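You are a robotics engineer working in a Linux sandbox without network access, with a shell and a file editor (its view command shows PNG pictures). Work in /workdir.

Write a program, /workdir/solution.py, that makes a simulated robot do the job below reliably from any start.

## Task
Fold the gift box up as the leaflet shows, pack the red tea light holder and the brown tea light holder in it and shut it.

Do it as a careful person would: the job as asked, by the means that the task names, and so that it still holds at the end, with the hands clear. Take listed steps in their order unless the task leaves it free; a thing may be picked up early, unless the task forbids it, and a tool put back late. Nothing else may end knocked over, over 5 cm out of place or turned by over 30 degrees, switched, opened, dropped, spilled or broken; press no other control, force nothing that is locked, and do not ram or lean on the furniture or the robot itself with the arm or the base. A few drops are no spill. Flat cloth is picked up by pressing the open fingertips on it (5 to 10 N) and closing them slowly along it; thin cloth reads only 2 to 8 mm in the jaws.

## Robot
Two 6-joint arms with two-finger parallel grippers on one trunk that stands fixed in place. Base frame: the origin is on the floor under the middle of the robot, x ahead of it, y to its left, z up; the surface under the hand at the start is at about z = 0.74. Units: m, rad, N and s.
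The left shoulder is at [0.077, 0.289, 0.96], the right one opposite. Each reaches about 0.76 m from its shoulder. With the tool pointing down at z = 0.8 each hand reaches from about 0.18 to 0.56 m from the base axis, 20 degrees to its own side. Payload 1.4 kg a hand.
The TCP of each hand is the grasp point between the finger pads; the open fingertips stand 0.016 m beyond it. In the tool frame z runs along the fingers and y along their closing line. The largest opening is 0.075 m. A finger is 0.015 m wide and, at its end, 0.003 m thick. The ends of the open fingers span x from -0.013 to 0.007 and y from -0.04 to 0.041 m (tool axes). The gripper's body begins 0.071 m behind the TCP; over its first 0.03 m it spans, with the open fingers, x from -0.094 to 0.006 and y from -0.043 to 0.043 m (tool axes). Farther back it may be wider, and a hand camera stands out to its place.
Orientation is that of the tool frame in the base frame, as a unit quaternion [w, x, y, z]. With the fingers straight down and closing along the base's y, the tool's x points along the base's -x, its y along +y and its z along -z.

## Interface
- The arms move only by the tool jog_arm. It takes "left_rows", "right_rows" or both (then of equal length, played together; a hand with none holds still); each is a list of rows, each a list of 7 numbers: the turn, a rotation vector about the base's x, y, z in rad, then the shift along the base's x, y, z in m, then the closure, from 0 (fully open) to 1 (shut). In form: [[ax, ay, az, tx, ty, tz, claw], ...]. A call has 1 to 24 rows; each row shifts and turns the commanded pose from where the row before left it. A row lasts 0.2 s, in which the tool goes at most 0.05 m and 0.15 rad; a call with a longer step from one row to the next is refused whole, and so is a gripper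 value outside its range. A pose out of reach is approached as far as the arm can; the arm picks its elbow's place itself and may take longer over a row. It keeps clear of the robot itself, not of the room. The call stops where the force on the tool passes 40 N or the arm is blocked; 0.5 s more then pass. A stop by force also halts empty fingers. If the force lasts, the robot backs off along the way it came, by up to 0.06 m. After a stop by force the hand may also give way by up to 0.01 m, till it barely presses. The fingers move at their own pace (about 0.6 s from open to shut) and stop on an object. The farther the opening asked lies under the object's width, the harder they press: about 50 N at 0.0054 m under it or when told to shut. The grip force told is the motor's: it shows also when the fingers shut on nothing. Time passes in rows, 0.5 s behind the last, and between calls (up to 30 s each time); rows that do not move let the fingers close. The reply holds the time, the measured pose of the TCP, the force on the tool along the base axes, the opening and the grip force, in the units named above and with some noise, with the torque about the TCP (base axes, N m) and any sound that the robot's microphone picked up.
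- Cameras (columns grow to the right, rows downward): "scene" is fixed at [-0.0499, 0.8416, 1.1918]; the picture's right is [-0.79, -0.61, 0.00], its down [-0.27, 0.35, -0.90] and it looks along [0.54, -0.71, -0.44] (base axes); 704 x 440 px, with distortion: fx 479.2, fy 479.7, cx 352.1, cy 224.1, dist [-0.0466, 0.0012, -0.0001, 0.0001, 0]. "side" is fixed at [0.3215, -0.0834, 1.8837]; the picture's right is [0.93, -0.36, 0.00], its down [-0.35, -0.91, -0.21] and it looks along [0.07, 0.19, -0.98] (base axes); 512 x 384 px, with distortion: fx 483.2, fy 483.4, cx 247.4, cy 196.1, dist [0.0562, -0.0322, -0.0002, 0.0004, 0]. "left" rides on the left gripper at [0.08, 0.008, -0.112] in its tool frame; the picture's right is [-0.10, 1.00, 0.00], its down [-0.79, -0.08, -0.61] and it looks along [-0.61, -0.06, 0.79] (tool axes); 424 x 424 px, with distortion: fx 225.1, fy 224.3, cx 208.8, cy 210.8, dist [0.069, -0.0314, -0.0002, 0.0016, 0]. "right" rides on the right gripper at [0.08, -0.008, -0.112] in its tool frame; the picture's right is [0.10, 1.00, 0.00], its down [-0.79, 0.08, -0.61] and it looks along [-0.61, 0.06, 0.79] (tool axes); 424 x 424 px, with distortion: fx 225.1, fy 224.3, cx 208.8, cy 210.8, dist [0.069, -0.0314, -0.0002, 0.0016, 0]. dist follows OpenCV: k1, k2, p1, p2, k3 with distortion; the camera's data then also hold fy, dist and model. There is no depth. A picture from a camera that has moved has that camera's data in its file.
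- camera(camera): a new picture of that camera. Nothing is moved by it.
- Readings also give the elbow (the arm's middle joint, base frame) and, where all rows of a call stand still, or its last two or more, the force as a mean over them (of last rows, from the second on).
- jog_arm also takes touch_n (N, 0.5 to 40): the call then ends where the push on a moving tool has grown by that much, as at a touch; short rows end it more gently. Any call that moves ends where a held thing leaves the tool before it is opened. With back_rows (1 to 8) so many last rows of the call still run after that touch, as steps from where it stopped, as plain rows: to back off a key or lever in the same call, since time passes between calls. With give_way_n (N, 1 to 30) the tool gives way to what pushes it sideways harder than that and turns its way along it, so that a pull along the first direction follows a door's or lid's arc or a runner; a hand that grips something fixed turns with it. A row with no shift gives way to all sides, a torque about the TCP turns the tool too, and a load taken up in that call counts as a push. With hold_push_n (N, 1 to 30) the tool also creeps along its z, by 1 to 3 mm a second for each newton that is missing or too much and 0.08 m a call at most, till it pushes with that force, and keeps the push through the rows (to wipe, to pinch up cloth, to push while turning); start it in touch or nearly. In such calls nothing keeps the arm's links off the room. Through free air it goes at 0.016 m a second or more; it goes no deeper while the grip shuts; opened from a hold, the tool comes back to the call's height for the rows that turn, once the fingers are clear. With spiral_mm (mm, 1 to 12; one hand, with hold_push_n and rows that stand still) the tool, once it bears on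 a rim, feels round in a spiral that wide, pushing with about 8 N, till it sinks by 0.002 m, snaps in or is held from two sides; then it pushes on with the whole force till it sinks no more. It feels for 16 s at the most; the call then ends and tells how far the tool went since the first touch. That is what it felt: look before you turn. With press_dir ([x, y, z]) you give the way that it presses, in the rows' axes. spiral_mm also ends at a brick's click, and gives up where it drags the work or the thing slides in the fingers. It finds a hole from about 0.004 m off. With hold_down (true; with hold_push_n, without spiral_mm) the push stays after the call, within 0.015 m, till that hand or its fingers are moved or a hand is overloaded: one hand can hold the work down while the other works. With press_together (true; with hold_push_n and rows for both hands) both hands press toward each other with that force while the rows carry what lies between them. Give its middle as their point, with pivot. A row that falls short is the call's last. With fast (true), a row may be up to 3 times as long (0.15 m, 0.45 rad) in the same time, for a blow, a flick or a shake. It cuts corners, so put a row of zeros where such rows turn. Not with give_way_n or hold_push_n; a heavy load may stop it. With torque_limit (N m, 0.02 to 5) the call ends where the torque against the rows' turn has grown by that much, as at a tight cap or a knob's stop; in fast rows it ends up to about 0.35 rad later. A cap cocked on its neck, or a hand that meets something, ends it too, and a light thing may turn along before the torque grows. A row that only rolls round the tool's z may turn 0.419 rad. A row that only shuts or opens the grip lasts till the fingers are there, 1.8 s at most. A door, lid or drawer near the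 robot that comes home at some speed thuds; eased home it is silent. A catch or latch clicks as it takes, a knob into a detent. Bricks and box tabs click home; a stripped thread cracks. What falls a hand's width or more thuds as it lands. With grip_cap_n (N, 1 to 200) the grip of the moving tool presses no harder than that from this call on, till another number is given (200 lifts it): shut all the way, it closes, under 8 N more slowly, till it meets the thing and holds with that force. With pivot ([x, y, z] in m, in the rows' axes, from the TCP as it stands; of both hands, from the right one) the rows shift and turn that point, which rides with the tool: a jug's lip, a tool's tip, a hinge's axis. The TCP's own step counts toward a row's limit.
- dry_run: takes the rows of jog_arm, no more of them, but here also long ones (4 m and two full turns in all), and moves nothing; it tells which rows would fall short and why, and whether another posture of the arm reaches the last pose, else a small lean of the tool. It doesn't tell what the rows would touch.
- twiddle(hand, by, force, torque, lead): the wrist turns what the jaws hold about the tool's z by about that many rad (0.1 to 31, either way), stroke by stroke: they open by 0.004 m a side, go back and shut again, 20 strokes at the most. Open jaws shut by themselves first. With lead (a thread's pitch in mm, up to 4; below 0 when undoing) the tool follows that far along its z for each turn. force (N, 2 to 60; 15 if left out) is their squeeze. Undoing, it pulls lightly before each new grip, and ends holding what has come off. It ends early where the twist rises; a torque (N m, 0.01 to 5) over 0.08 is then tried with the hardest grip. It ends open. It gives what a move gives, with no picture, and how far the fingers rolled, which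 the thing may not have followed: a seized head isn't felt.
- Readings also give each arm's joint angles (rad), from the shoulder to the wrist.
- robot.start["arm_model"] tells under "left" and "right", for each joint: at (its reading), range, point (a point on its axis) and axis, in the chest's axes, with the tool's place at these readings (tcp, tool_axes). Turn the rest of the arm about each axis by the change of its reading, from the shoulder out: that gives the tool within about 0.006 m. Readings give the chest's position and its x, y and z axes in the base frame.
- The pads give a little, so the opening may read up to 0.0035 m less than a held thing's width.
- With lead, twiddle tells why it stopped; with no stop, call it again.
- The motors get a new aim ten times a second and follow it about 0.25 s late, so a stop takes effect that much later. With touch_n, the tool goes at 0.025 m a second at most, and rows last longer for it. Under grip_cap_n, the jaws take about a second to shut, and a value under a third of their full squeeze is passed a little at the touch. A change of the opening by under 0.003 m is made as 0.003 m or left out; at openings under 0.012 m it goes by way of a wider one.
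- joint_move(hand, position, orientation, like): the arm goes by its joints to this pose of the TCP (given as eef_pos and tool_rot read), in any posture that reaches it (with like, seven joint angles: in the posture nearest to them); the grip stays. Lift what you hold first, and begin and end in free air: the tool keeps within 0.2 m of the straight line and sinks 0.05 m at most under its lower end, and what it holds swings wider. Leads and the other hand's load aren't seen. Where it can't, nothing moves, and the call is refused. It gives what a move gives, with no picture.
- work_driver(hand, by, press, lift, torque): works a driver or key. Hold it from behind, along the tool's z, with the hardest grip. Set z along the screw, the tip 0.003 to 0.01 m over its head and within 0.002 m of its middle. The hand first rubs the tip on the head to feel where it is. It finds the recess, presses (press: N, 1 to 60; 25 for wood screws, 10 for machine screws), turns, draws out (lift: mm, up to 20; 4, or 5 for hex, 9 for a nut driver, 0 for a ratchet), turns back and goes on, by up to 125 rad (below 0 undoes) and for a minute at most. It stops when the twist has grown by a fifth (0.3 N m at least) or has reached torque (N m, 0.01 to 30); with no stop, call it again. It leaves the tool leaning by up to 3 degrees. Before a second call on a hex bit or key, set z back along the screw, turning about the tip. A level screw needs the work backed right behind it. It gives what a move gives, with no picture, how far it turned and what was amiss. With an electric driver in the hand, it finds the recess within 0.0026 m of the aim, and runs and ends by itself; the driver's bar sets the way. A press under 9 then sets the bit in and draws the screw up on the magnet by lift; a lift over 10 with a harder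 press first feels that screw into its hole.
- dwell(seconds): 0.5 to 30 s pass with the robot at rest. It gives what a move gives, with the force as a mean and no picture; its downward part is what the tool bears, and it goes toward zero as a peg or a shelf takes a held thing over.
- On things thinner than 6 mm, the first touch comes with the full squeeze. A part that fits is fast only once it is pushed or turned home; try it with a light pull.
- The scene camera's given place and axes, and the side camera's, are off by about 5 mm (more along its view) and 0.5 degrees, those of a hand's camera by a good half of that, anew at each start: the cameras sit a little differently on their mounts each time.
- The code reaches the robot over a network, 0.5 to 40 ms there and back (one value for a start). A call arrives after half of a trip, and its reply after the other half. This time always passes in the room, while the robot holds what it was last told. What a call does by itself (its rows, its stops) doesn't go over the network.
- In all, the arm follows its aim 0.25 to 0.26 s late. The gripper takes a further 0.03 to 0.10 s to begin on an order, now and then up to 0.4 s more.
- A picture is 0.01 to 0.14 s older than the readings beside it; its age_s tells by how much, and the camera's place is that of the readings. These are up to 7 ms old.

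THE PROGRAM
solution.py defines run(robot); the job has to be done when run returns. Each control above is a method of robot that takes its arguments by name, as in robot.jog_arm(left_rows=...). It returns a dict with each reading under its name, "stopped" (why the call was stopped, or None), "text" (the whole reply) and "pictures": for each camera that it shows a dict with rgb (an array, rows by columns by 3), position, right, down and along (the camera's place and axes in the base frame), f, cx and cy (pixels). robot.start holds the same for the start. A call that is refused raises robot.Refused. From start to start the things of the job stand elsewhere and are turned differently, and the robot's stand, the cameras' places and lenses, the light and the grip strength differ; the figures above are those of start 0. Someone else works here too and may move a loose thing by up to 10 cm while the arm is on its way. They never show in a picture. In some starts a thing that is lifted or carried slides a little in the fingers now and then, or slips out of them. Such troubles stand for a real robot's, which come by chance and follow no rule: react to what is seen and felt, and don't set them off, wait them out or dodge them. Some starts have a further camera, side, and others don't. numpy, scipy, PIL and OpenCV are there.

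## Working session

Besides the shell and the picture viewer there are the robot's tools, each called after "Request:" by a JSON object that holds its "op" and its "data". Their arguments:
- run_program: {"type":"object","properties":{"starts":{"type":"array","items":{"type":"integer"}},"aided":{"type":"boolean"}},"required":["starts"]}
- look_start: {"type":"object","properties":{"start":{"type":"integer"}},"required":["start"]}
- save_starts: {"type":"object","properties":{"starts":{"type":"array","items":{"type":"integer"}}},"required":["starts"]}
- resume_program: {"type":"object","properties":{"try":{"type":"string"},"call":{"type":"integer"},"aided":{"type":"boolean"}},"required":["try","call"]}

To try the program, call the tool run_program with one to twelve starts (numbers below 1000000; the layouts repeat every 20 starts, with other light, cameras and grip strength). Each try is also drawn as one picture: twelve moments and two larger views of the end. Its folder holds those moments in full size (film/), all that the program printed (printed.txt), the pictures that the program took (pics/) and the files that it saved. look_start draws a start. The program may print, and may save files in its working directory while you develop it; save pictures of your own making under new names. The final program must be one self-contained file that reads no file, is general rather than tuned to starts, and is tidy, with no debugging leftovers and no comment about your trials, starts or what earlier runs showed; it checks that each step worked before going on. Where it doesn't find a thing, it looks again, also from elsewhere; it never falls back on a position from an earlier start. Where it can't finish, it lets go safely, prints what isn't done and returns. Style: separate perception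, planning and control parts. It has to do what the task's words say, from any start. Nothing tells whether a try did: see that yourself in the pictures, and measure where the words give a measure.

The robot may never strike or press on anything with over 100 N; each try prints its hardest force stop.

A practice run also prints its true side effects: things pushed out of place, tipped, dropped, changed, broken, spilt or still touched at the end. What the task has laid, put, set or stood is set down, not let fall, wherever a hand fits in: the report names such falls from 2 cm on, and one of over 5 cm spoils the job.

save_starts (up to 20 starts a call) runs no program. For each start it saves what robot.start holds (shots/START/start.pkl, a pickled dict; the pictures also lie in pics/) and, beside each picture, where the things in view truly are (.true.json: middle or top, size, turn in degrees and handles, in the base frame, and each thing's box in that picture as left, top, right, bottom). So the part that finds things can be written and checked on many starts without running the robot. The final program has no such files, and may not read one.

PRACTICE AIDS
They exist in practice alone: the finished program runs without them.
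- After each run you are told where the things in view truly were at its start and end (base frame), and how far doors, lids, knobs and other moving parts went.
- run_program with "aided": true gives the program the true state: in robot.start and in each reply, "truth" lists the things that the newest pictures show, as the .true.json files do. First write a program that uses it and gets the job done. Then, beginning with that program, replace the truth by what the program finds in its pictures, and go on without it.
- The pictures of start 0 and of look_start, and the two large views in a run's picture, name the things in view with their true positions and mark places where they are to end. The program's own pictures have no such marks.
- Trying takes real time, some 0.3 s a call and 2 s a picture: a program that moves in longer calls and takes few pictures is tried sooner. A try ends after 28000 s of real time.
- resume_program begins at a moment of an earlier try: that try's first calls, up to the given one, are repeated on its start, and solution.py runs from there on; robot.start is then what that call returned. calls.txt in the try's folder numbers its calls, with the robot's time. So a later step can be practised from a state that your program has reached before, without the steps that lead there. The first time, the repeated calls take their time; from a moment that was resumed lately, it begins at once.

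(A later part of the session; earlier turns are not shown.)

View /workdir/view/a.png

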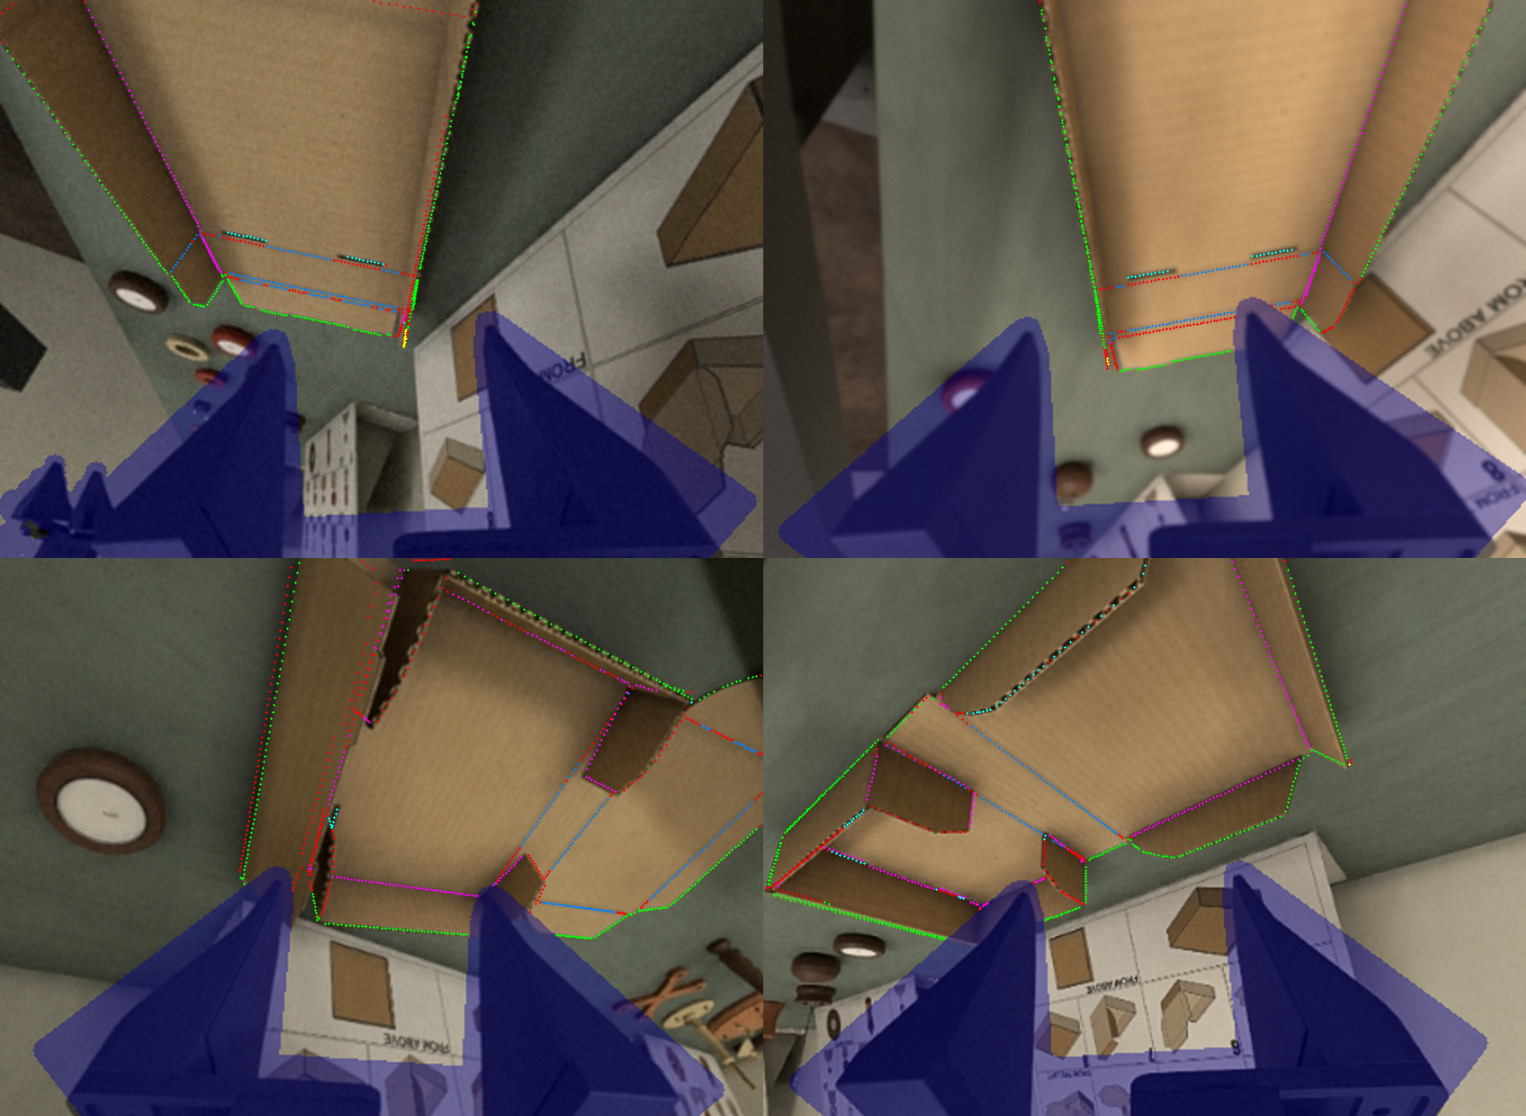

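```bash
cd /workdir; echo ----; cat /tmp/mental.txt | tail -50; wc -l src/*.py; ls; ls dev tools
```

```text
----
0 (62s) S:l1.0 S:l0.9 E:r0.8 E:[l>330,98,15] r0.8 E:[l>330,98,-0] l0.9 E:l0.9 T:[l>384,131,0] l1.0 F:l1.0 R:[l>384,98,0] r0.7 W:l1.0 W:l0.9 P:l0.9 B:l0.4 H:<r1.0 p0 box> H:<r0.7 p-38 box> D:l1.0
   213 src/10_geometry.py
   124 src/20_box.py
   439 src/30_tracker.py
   100 src/40_scene.py
   672 src/50_planning.py
   207 src/60_control.py
   568 src/70_job.py
  2323 total
dev
pics
runs
shots
solution.py
src
src_050
start0
tools
view
dev:
__pycache__
armerr.py
armfit.py
ba.py
base.py
coll.pkl
coll.py
collfit.py
ev.py
exp.py
extra.json
fit0.py
fr.py
harness.py
land.py
lib.py
ll.py
mental.py
ortho.py
stiff.py
sv.py
t1.py
t2.py
tips.py
tuck_ok.py
views.pkl
viz.py

tools:
build.py
k
l
mont.py
o
r
s
sub.py
```

```bash
cd /workdir; cat src/20_box.py src/30_tracker.py
```

```text
# The blank lies in its own frame: origin in the middle of the floor, half way through the
# card, the lid towards +y.  "near" parts lie towards -x, "far" parts towards +x.
HALF_CARD = 1.5


@dataclass
class Panel:
    parent: str
    hinge: tuple        # middle of the crease
    outward: tuple      # from the crease into the panel
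    outline: list       # corners; the edge from the last to the first is the crease


def _mirrored(corners):
    return [(-x, y) for x, y in corners]


def _both_ways(corners):
    return corners + _mirrored(corners)[::-1]


def _panels():
    panels = {"floor": Panel(None, (0, 0), (1, 0), _both_ways([(86.5, -81.8), (86.5, 81.8)]))}
    for name, parent, y, way, corners in (
            ("front wall", "floor", -81.8, -1, [(86.5, -81.8), (87.6, -86), (87.6, -130)]),
            ("wall top", "front wall", -130, -1, [(84, -130), (83.7, -136.6)]),
            ("inner wall", "wall top", -136.6, -1,
             [(83.7, -136.6), (81, -182), (67, -182), (65, -185), (33, -185), (31, -182)]),
            ("back wall", "floor", 81.8, 1, [(86.5, 81.8), (86.5, 129.7)]),
            ("lid", "back wall", 129.7, 1, [(82.5, 129.7), (82.5, 282.2)]),
            ("flap", "lid", 282.2, 1, [(77.5, 282.2), (65.8, 321.5)])):
        panels[name] = Panel(parent, (0, y), (0, way), _both_ways(corners))
    for end, way in (("near", -1), ("far", 1)):
        for name, parent, hinge, outward, corners in (
                ("side", "floor", (86.5, 0), (1, 0),
                 [(86.5, -78.3), (134.4, -78.3), (134.4, 78.3), (86.5, 78.3)]),
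                ("front ear", end + " side", (111, -78.3), (0, -1),
                 [(89.8, -78.3), (89.8, -137.9), (122.4, -137.9), (132.5, -118), (132.5, -78.3)]),
                ("back ear", end + " side", (111, 78.3), (0, 1),
                 [(89.5, 78.3), (89.5, 133.4), (122.5, 133.4), (132.5, 113.4), (132.5, 78.3)]),
                ("wing", "lid", (82.5, 215), (1, 0),
                 [(82.5, 135.5), (91.7, 137.7), (103.2, 147.3), (113.3, 161.8), (122.2, 179.3),
                  (122.2, 259.6), (82.5, 275.5)])):
            panels[f"{end} {name}"] = Panel(parent, (way * hinge[0], hinge[1]),
                                            (way * outward[0], outward[1]),
                                            corners if way > 0 else _mirrored(corners))
    return panels


class Blank:
    """The panels of the box, hinged to one another, and points along their edges."""

    SLOT = (29.5, 66.0, -75.0)

    def __init__(self):
        self.panels = _panels()
        self.names = list(self.panels)
        self.index = {name: i for i, name in enumerate(self.names)}
        self.parent = np.array([self.index.get(p.parent, 0) for p in self.panels.values()])
        self.origin = np.array([(*p.hinge, 0) for p in self.panels.values()], float)
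        self.outward = np.array([(*p.outward, 0) for p in self.panels.values()], float)
        self.axis = np.cross(self.outward, Z)
        self.corners = [np.c_[p.outline, np.zeros(len(p.outline))] for p in self.panels.values()]
        self.moved_by = np.zeros((len(self.names),) * 2, bool)
        for i in range(1, len(self.names)):
            self.moved_by[i] = self.moved_by[self.parent[i]]
            self.moved_by[i, i] = True
        self.corner = np.array([-140.0, -190.0])
        self.labels = np.full((1040, 560), -1, np.int16)
        for i, panel in enumerate(self.panels.values()):
            pixels = np.round((np.array(panel.outline) - self.corner) * 2).astype(np.int32)
            cv2.fillPoly(self.labels, [pixels], i)
        self._sample_edges()
        rows, columns = np.mgrid[3:1040:16, 3:560:16].reshape(2, -1)
        inside = self.labels[rows, columns] >= 0
        self.face_panel = self.labels[rows, columns][inside]
        self.face_point = np.c_[np.c_[columns, rows][inside] / 2 + self.corner, np.zeros(inside.sum())]

    def _sample_edges(self, spacing=3.0):
        samples = []
        for i, corners in enumerate(self.corners):
            for k, (a, b) in enumerate(zip(corners, np.roll(corners, -1, 0))):
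                length = np.linalg.norm(b - a)
                along, crease = (b - a) / length, k == len(corners) - 1 and i > 0
                out = np.cross(along, Z)
                out = -out if self.label_at(((a + b) / 2 + 1.2 * out)[:2]) == i else out
                for point in a + np.arange(2.5, length - 2, spacing)[:, None] * along:
                    if crease or (i > 0 and self.label_at((point + out)[:2]) < 0):
                        samples.append((i, crease, point, out))
        for x in np.arange(self.SLOT[0] + 3, self.SLOT[1] - 2, spacing):
            samples += [(0, True, np.array([way * x, self.SLOT[2], 0]), Y) for way in (-1, 1)]
        self.edge_panel, self.edge_crease, self.edge_point, self.edge_out = map(np.array, zip(*samples))

    def label_at(self, xy):
        cell = np.nan_to_num(np.round((xy - self.corner) * 2)).clip(0, (559, 1039)).astype(int)
        return self.labels[cell[..., 1], cell[..., 0]]

    def fold(self, box, radians):
        """For each panel, the motion from the flat blank's frame to the base frame."""
        poses = [box]
        for i in range(1, len(self.names)):
            poses.append(poses[self.parent[i]] @ pivot(turn(self.axis[i], radians[i]), self.origin[i]))
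        return np.array(poses)

    def crease_frame(self, poses, name):
        """Frame on a crease, fixed to the parent panel: x outward, y along the crease, z inward."""
        i = self.index[name]
        axes = np.c_[self.outward[i], -self.axis[i], Z]
        return poses[self.parent[i]] @ frame(axes, self.origin[i])

    def first_hit(self, poses, eye, targets):
        """The panel that each sight line meets first (-1: none), and the share of the way there."""
        back = inverse(poses)
        start = place(back, eye)[:, None]
        way = carry(back, targets) - start
        share = -start[..., 2] / np.where(abs(way[..., 2]) < 1e-9, 1e-9, way[..., 2])
        label = self.label_at(start[..., :2] + share[..., None] * way[..., :2])
        share = np.where((label == np.arange(len(poses))[:, None]) & (share > 0), share, np.inf)
        return np.where(np.isfinite(share.min(0)), share.argmin(0), -1), share.min(0)


BLANK = Blank()


# ======================================================================================
# Perception
# ======================================================================================

class View:
    """One picture with its lens, and the filtered images that the searches use."""

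    def __init__(self, picture):
        self.data = picture
        self.rgb = picture["rgb"].astype(np.float32)
        axes = np.array([picture["right"], picture["down"], picture["along"]]).T
        self.pose = frame(Rotation.from_matrix(axes).as_matrix(), 1000 * np.array(picture["position"]))
        self.usable = np.ones(self.rgb.shape[:2], np.uint8)
        soft = cv2.GaussianBlur(self.rgb, (0, 0), 0.8)
        self.warmth = (soft[..., 0] - soft[..., 2]) / (soft[..., 0] + soft[..., 2] + 120)
        self.light = np.log(soft[..., 0] + 12)
        soft = np.log(cv2.GaussianBlur(self.rgb, (0, 0), 1.0) + 4)
        self.hue = soft[..., [0, 2]] - soft[..., [1]]
        self.redness = self.table = self.card = self.wax = self.wood = None

    def table_colour(self):
        """Hue and lightness of the table, which is the greenest large area."""
        colours = np.dstack([self.hue, self.light])[(self.usable > 0) & (self.light > 3.7)][::7]
        colour = np.median(colours[colours[:, 0] <= np.percentile(colours[:, 0], 6)], 0)
        for _ in range(4):
            colour = np.median(colours[np.linalg.norm((colours - colour)[:, :2], axis=1) < 0.04], 0)
        return colour

    def classify(self, table_colour):
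        """Sort the pixels by how their colour differs from the table's."""
        red, blue = np.moveaxis(self.hue - table_colour[:2], -1, 0)
        self.redness, shown = red, self.usable > 0
        self.table = shown & (np.hypot(red, blue / 1.4) < 0.052)
        self.card = shown & (red > 0.17) & (red < 0.4) & (abs(blue + 0.19 + 1.25 * (red - 0.245)) < 0.085)
        self.wax = shown & (np.hypot(red - 0.1, blue - 0.02) < 0.1) & (self.light > table_colour[2] + 0.25)
        self.wood = shown & ~self.card & (red + 0.5 * blue > 0.14) & ~self.wax

    def project(self, points):
        """Pixels of points given in the camera's frame."""
        p = self.data
        k1, k2, p1, p2, k3 = p["dist"]
        depth = np.maximum(points[..., 2], 1.0)
        x, y = points[..., 0] / depth, points[..., 1] / depth
        r = np.minimum(x * x + y * y, 2.0)
        gain = 1 + r * (k1 + r * (k2 + r * k3))
        return np.stack([p["f"] * (x * gain + 2 * p1 * x * y + p2 * (r + 2 * x * x)) + p["cx"],
                         p["fy"] * (y * gain + p1 * (r + 2 * y * y) + 2 * p2 * x * y) + p["cy"]], -1)

    def pixels(self, points):
        """Pixels of points given in the base frame."""
        return self.project(place(inverse(self.pose), points))

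    def rays(self, pixels):
        p = self.data
        lens = np.array([[p["f"], 0, p["cx"]], [0, p["fy"], p["cy"]], [0, 0, 1.0]])
        flat = cv2.undistortPoints(np.asarray(pixels, float).reshape(-1, 1, 2), lens, np.array(p["dist"], float))
        return np.c_[flat.reshape(-1, 2), np.ones(len(flat))]

    def on_plane(self, pixels, height):
        rays = self.rays(pixels) @ self.pose[:3, :3].T
        return self.pose[:3, 3] + rays * ((height - self.pose[2, 3]) / rays[:, 2:])

    def sample(self, image, pixels, order=1, outside=0):
        return map_coordinates(image, [pixels[..., 1], pixels[..., 0]], order=order, cval=outside)

    def from_above(self, image, centre, height, cell, count):
        """An image of this view redrawn on a level square of count by count cells; rows run along y."""
        steps = (np.arange(count) - count // 2) * cell
        x, y = np.meshgrid(centre[0] + steps, centre[1] + steps)
        pixels = self.pixels(np.dstack([x, y, np.full_like(x, height)])).astype(np.float32)
        return cv2.remap(image.astype(np.float32), pixels, None, cv2.INTER_LINEAR)


class HandView(View):
    """A picture from a hand's camera, with the arm's joint readings and the camera's place on the hand."""

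    def __init__(self, picture, side, reading, hand):
        super().__init__(picture)
        self.side, self.reading = side, reading
        self.mount = self.given_mount = inverse(hand) @ self.pose

    def _hide(self, corners):
        hull = cv2.convexHull(self.project(carry(inverse(self.mount), corners)).clip(-2000, 2000).astype(np.int32))
        cv2.fillConvexPoly(self.usable, hull, 0)
        cv2.polylines(self.usable, [hull], True, 0, 10)

    def hide_own_hand(self, opening):
        for finger in (-1, 1):
            corners = [(7, 0, 16), (7, 3, 16), (-5, 0, 16), (7, 11, -20), (7, 33, -60), (7, 0, -60),
                       (-40, 0, -20), (-40, 11, -20), (-90, 0, -56), (-90, 30, -56)]
            self._hide((corners + Y * opening / 2) * [1, finger, 1])
        self._hide([(x, y, z) for x in (8, -95) for y in (-50, 50) for z in (-61, -85)])
        self.usable[int(self.project(place(inverse(self.mount), (8, 0, -75)))[1]):] = 0

    def hide_spheres(self, centres, radii):
        for centre, radius in zip(carry(inverse(self.pose), centres), radii):
            if centre[2] > radius and np.hypot(*centre[:2]) < 1.6 * centre[2]:
                size = self.data["f"] * (radius + 8) * np.linalg.norm(centre) / centre[2] ** 2
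                cv2.circle(self.usable, tuple(int(c) for c in self.project(centre)), int(size), 0, -1)


def find_fingertips(view):
    """Pixels of the two open fingers' tips, found where their dark outline ends."""
    grey, zoom, tips = cv2.GaussianBlur(view.rgb.max(2), (0, 0), 0.7), 4, []
    for finger in (-1, 1):
        tip, root = view.project(carry(inverse(view.mount), [(4, finger * 38.5, 16), (2, finger * 39.5, -5)]))
        along, (left, top) = unit(tip - root), (int(tip[0]) - 22, int(tip[1]) - 20)
        patch = cv2.resize(grey[top:top + 50, left:left + 44], None, fx=zoom, fy=zoom,
                           interpolation=cv2.INTER_CUBIC)
        level, dark = cv2.threshold(patch.astype(np.uint8), 0, 1, cv2.THRESH_BINARY_INV + cv2.THRESH_OTSU)
        level = min(level, (np.median(patch[dark > 0]) + np.percentile(patch[dark == 0], 20)) / 2)
        labels = cv2.connectedComponents((patch < level).astype(np.uint8))[1]
        if not labels[-1].any():
            return None
        rows, columns = np.nonzero(labels == np.bincount(labels[-1][labels[-1] > 0]).argmax())
        outline = (np.c_[columns, rows] + 0.5) / zoom - 0.5 + (left, top)
        reach = outline @ along
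        end = outline[reach > reach.max() - 1.5].mean(0)
        tips.append(end + along * (reach.max() - end @ along))
    return np.array(tips)


def mount_shift(view):
    """How far the camera sits from its given place on the hand; None if the tips are unclear."""
    seen = find_fingertips(view)
    if seen is None:
        return None
    tips, shift = np.array([(TIP_X, -38.5, TIP_Z), (TIP_X, 38.5, TIP_Z)]), np.zeros(3)

    def miss(s):
        return (view.project(carry(inverse(view.mount), tips - s)) - seen).ravel()

    for _ in range(4):
        slope = np.array([miss(shift + step) - miss(shift) for step in np.eye(3)]).T
        shift -= np.linalg.solve(slope.T @ slope + 0.005 * np.eye(3), slope.T @ miss(shift) + 0.005 * shift)
    return shift if abs(miss(shift)).max() < 1.5 and np.linalg.norm(shift) < 22 else None


class Edges:
    """The edges of the box that one view should show, and how each of them should look."""

    OUTLINE, DARK_BAND, SHADE_STEP, FLAT_CREASE, THIN_WALL = range(5)
    TRUST = np.array([1.0, 0.6, 0.4, 0.3, 0.5])

    def __init__(self, view, poses, chosen=slice(None)):
        panel, crease = BLANK.edge_panel[chosen], BLANK.edge_crease[chosen]
        eye, axes = view.pose[:3, 3], poses[panel, :3, :3]
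        middle, out = place(poses[panel], BLANK.edge_point[chosen]), rotate(axes, BLANK.edge_out[chosen])
        normal, other = axes[..., 2], poses[BLANK.parent[panel], :3, 2]
        sight, along = unit(middle - eye), np.cross(normal, out)
        across = unit(np.cross(along, sight))
        across *= np.where(dot(across, out) < 0, -1, 1)[:, None]
        hits, shares = BLANK.first_hit(poses, eye, np.r_[middle, middle - 3 * across, middle + 4 * across])
        (_, inner, outer), share = hits.reshape(3, -1), shares[:len(panel)]
        distance = np.linalg.norm(middle - eye, axis=1)
        facing = -np.sign(dot(normal, sight))[:, None]
        flat = dot(normal, other) > 0.96
        cut_shown = (dot(out, sight) < 0) & (abs(dot(normal, across)) > 0.3)
        level_with = (dot(normal, poses[outer, :3, 2]) > 0.98) & (abs(shares[-len(panel):] - 1) * distance < 8)
        kind = np.select([(inner < 0) & (outer < 0), (inner < 0) | (outer < 0), panel == 0, crease & flat,
                          crease, cut_shown | level_with],
                         [self.THIN_WALL, self.OUTLINE, self.DARK_BAND, self.FLAT_CREASE,
                          self.SHADE_STEP, self.DARK_BAND], self.SHADE_STEP)
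        across *= np.where(inner < 0, -1, 1)[:, None]
        bisector = (normal + other) / np.maximum(1 + dot(normal, other), 0.7)[:, None]
        offset = np.select(
            [c[:, None] for c in (kind == self.THIN_WALL, crease & (kind == self.OUTLINE),
                                  crease & (dot(bisector, sight) < 0), crease,
                                  level_with & (kind == self.DARK_BAND), kind == self.DARK_BAND)],
            [0 * out, across, bisector, -unit(bisector), out + facing * normal, 0 * out], facing * normal)
        points = middle + HALF_CARD * offset
        local = place(inverse(view.pose), points)
        pixel = view.project(local)
        tangent = unit(view.pixels(points + along) - pixel)
        step = view.pixels(points + across) - pixel
        direction = tangent[:, ::-1] * (1, -1)
        direction *= np.sign(dot(direction, step))[:, None]
        scale = dot(direction, step)
        shown = ((np.minimum(share, 2) - 1) * distance > -3.5) & (local[:, 2] > 30) & (scale > 0.3)
        shown &= (abs(dot(along, sight)) < 0.95) & (view.sample(view.usable, pixel, 0) > 0)
        self.view, self.panel, self.kind = view, panel[shown], kind[shown]
        self.flat_point = place(inverse(poses)[panel], points)[shown]
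        self.pixel, self.direction, self.scale = pixel[shown], direction[shown], scale[shown]

    def strength(self, reach):
        """Offsets across each edge, and how strongly the picture shows that edge at each (1: just seen)."""
        offsets = np.arange(-reach - 5, reach + 5.1, 0.5)
        line = self.pixel[:, None] + self.direction[:, None] * offsets[:, None]
        tangent = self.direction[:, None, ::-1] * (1, -1)
        warmth, light = (np.mean([self.view.sample(image, line + k * tangent, 1, np.nan) for k in (-1.5, 0, 1.5)], 0)
                         for image in (self.view.warmth, self.view.light))
        count = len(offsets) - 20

        def at(profile, pixels):
            return profile[:, 10 + 2 * pixels:10 + 2 * pixels + count]

        def valley(profile, width):
            return np.minimum(at(profile, -width), at(profile, width)) - at(profile, 0)

        wide = (self.scale > 1.2)[:, None]
        looks = [(at(warmth, -1) - at(warmth, 1)) / 0.03,
                 np.where(wide, valley(light, 5), valley(light, 3)) / 0.07,
                 abs(at(light, -1) - at(light, 1)) / 0.05,
                 valley(light, 5) / 0.02,
                 np.where(wide, valley(-warmth, 5), valley(-warmth, 3)) / 0.025]
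        strength = np.nan_to_num(np.choose(self.kind[:, None], looks))
        return offsets[10:-10], strength * self.view.sample(self.view.usable, line[:, 10:-10], 0)

    def match(self, reach):
        """Which edges were found within reach, and at which pixels."""
        offsets, strength = self.strength(reach + 0.5)
        before, here, after = strength[:, :-2], strength[:, 1:-1], strength[:, 2:]
        peak = (here > 1) & (here >= before) & (here >= after) & (before > 0) & (after > 0)
        merit = np.where(peak, np.minimum(here, 4) * (1 - 0.5 * abs(offsets[1:-1]) / reach), 0)
        rows, best = np.arange(len(merit)), merit.argmax(1)
        a, b, c = before[rows, best], here[rows, best], after[rows, best]
        offset = offsets[1:-1][best] + 0.25 * np.clip((a - c) / np.minimum(a - 2 * b + c, -1e-9), -1, 1)
        return merit.max(1, initial=0) > 0, self.pixel + self.direction * offset[:, None]

    def support(self):
        """For each edge, how well the picture bears it out where it stands: from below 0 to 1."""
        return self.TRUST[self.kind] * (np.clip(self.strength(1.0)[1].max(1, initial=0) / 2.5, 0, 1) - 0.3)


def draw_box(poses, to_pixels, shape):
    """The box's silhouette in an image, given the mapping from points to its pixels."""
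    image = np.zeros(shape, np.uint8)
    for pose, corners in zip(poses, BLANK.corners):
        cv2.fillPoly(image, [np.round(to_pixels(carry(pose, corners)).clip(-9999, 9999)).astype(np.int32)], 1)
    return image


def overlap(view, poses):
    """How well the box's silhouette covers the card and spares the table, from 0 to 1."""
    box = draw_box(poses, view.pixels, view.usable.shape) > 0
    near = cv2.dilate(box.astype(np.uint8), np.ones((61, 61), np.uint8)) > 0
    return (box & view.card).sum() / (((box & view.table) | (near & view.card)).sum() + 300)


def search_box(views, poses, reach, turns):
    """The motion over the table, within reach and among the turns, that best lays the box on the card seen."""
    cell, count, middle = 4.0, 200, poses[0, :3, 3]
    margin, scores = int(reach / cell), 0

    def shadow(eye):
        def to_pixels(points):
            rays = points - eye
            ground = eye + rays * (middle[2] - eye[2]) / np.minimum(rays[:, 2:], -30)
            return (ground - middle)[:, :2] / cell + count // 2
        return to_pixels

    spins = pivot(spin(Z, turns), middle)
    for view in views:
        evidence = view.from_above(1.0 * view.card - view.table, middle, middle[2], cell, count + 2 * margin)
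        drawings = [draw_box(motion @ poses, shadow(view.pose[:3, 3]), (count, count)) for motion in spins]
        scores += np.array([cv2.matchTemplate(evidence, d.astype(np.float32), cv2.TM_CCORR) for d in drawings])
    k, row, column = np.unravel_index(scores.argmax(), scores.shape)
    return frame(origin=(cell * (column - margin), cell * (row - margin), 0)) @ spins[k]


class Tracker:
    """Keeps the box's pose, its fold angles and the arms' reading errors in one estimate.

    The state holds x, y and yaw of the box, an angle for each panel, six joint offsets for
    each arm and, for the hand that looked last, a small shift and turn that the offsets
    leave unexplained.
    """

    ANGLES = slice(3, 3 + len(BLANK.names))
    OFFSETS = {"left": slice(18, 24), "right": slice(24, 30)}
    SLACK = slice(30, 36)
    SLACK_SPREAD = np.r_[[0.008] * 3, [2.0] * 3]
    PIXEL_NOISE = 2.5
    GOOD_FIT = 0.5

    def __init__(self, arms):
        self.arms = arms
        self.state = np.zeros(36)
        self.covariance = np.diag(np.r_[100, 100, 1, [0.002] * 15, [0.04] * 12, self.SLACK_SPREAD] ** 2)
        self.correction = {side: np.eye(4) for side in SIDES}

    @property
    def box(self):
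        return self._box(self.state)

    @staticmethod
    def _box(state):
        return frame(turn(Z, state[2]), (state[0], state[1], TABLE + HALF_CARD))

    def panel_poses(self, state=None):
        state = self.state if state is None else state
        return BLANK.fold(self._box(state), state[self.ANGLES])

    def angle(self, name):
        return np.degrees(self.state[3 + BLANK.index[name]])

    def doubt(self, name):
        i = 3 + BLANK.index[name]
        return np.degrees(np.sqrt(self.covariance[i, i]))

    def _restart(self, indices, values, spreads):
        self.state[indices] = values
        self.covariance[indices, :] = self.covariance[:, indices] = 0
        self.covariance[indices, indices] = np.square(spreads)

    def expect_angle(self, name, degrees, spread):
        self._restart([3 + BLANK.index[name]], np.radians(degrees), np.radians(spread))

    def expect_box(self, pose, millimetres, degrees):
        self._restart([0, 1, 2], (*pose[:2, 3], np.arctan2(pose[1, 0], pose[0, 0])),
                      (millimetres, millimetres, np.radians(degrees)))

    def loosen(self, millimetres, degrees, names=(), spread=0.0):
        """Allow for the box having shifted, and the named panels having turned."""
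        indices = [0, 1, 2] + [3 + BLANK.index[name] for name in names]
        self.covariance[indices, indices] += np.r_[millimetres, millimetres,
                                                   np.radians([degrees] + [spread] * len(names))] ** 2

    def hand_pose(self, side, reading):
        """Where a hand truly is at these joint readings."""
        return self.correction[side] @ self.arms[side].pose(reading + self.state[self.OFFSETS[side]])

    def joints_for(self, side, pose):
        """The true joint angles and the readings at which a hand stands at this pose."""
        q = self.arms[side].solve(inverse(self.correction[side]) @ pose)
        return q, q - self.state[self.OFFSETS[side]]

    def camera_pose(self, view):
        return self.hand_pose(view.side, view.reading) @ view.mount

    def _place_camera(self, state, view):
        """Give a view the pose that a state implies; returns the hand's pose."""
        pose, slack = self.arms[view.side].pose(view.reading + state[self.OFFSETS[view.side]]), state[self.SLACK]
        hand = frame(Rotation.from_rotvec(slack[:3]).as_matrix() @ pose[:3, :3], pose[:3, 3] + slack[3:])
        view.pose = hand @ view.mount
        return hand

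    def _linearise(self, state, edges, targets):
        """Misses of the matched edges in pixels, and their slopes along the state."""
        view, poses, offsets = edges.view, self.panel_poses(state), self.OFFSETS[edges.view.side]
        hand = self._place_camera(state, view)
        points = place(poses[edges.panel], edges.flat_point)
        pixel = view.pixels(points)
        pull = np.stack([dot(view.pixels(points + step) - pixel, edges.direction) for step in np.eye(3)], 1)
        moment = np.cross(points, pull)

        def turning(axes, through):
            return moment @ axes.T - pull @ np.cross(axes, through).T

        slopes = np.zeros((len(points), len(state)))
        slopes[:, :2], slopes[:, 2:3] = pull[:, :2], turning(Z[None], poses[0, :3, 3])
        slopes[:, self.ANGLES] = BLANK.moved_by[edges.panel] * turning(
            rotate(poses[:, :3, :3], BLANK.axis), place(poses, BLANK.origin))
        slopes[:, offsets] = -turning(*self.arms[view.side].joint_lines(view.reading + state[offsets]))
        slopes[:, self.SLACK] = -np.c_[turning(np.eye(3), hand[:3, 3]), pull]
        return dot(pixel - targets, edges.direction), slopes

    def _pull(self, state, edges, targets, weight, scale, prior):
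        """Draw the edges to their targets, discounting misses beyond a scale; returns state and information."""
        for _ in range(4):
            miss, slopes = self._linearise(state, edges, targets)
            weighted = slopes.T * weight / (1 + (miss / scale) ** 2)
            information = prior + weighted @ slopes
            state = state - np.linalg.solve(information, weighted @ miss + prior @ (state - self.state))
        self._place_camera(state, edges.view)
        return state, information

    def _settle(self, state, reaches, view, prior, trust):
        self._place_camera(state, view)
        for reach in reaches:
            edges = Edges(view, self.panel_poses(state))
            found, targets = edges.match(reach)
            weight = found * edges.TRUST[edges.kind] * trust[edges.panel] / self.PIXEL_NOISE ** 2
            if reach > 8:
                weight *= np.where(edges.kind == edges.OUTLINE, 1, 0.1)
            state, information = self._pull(state, edges, targets, weight, max(0.7, reach / 4), prior)
        return state, information

    def _scan(self, state, view, i):
        """The angle of panel i that the picture bears out best."""
        expected, spread = self.state[3 + i], np.sqrt(self.covariance[3 + i, 3 + i])
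        trials = expected + np.arange(-2.5 * spread, 2.5 * spread, np.radians(1.5))
        trial, merits = state.copy(), []
        for trial[3 + i] in trials:
            edges = Edges(view, self.panel_poses(trial), BLANK.moved_by[BLANK.edge_panel, i])
            merits.append(edges.support().sum() - 0.7 * ((trial[3 + i] - expected) / spread) ** 2)
        return trials[np.argmax(merits)]

    def _searched(self, reach, view, prior):
        """The likeliest state in which the box covers the card that the view shows."""
        poses = self.panel_poses()
        self._place_camera(self.state, view)
        for share in (1, 0.4, 0.15):
            poses = search_box([view], poses, share * reach, np.linspace(-1, 1, 13) * share * reach / 4) @ poses
        edges = Edges(view, poses)
        return self._pull(self.state, edges, edges.pixel, 1 / self.PIXEL_NOISE ** 2, np.inf, prior)[0]

    def _fit(self, state, reaches, view, prior):
        """One attempt from a first guess: its quality, state and information."""
        vague = [i for i, name in enumerate(BLANK.names) if self.doubt(name) > 4]
        state, _ = self._settle(state, reaches, view, prior, 1 - 0.95 * BLANK.moved_by[:, vague].any(1))
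        for i in vague:
            state[3 + i] = self._scan(state, view, i)
        state, information = self._settle(state, (5, 3, 2.5), view, prior, np.ones(len(BLANK.names)))
        edges = Edges(view, self.panel_poses(state))
        outline = edges.match(2.0)[0][edges.kind == edges.OUTLINE]
        return outline.sum() / (len(outline) + 10), state, information

    def observe(self, view, search=0.0):
        """Fit the estimate to a hand camera's view, if need be searching so far round for the box.

        Tells whether most of the outline is found where the fit puts it; a poor fit is not taken over.
        """
        self._restart(np.arange(30, 36), 0, self.SLACK_SPREAD)
        side, prior, fits = view.side, np.linalg.inv(self.covariance), []
        first = self._searched(search, view, prior) if search else self.state
        for reaches in ((10, 6), (28, 20, 12, 7)):
            fits.append(self._fit(first, reaches, view, prior))
            if fits[-1][0] > 0.8:
                break
        self.quality, state, information = max(fits, key=lambda fit: fit[0])
        if self.quality > self.GOOD_FIT:
            self.state, self.covariance = state, np.linalg.inv(information)
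            self.correction[side] = self._place_camera(state, view) @ inverse(
                self.arms[side].pose(view.reading + state[self.OFFSETS[side]]))
        view.pose = self.camera_pose(view)
        return self.quality > self.GOOD_FIT

    def doubt_after(self, view, names):
        """The greatest doubt about the named angles that a view from these joint readings would leave."""
        self._place_camera(self.state, view)
        edges = Edges(view, self.panel_poses())
        slopes = self._linearise(self.state, edges, edges.pixel)[1]
        weight = edges.TRUST[edges.kind] ** 3 / self.PIXEL_NOISE ** 2
        covariance = self.covariance + np.diag(np.r_[np.zeros(30), self.SLACK_SPREAD ** 2])
        variances = np.diag(np.linalg.inv(np.linalg.inv(covariance) + slopes.T * weight @ slopes))
        return np.degrees(np.sqrt(variances[[3 + BLANK.index[name] for name in names]])).max(initial=0)
```

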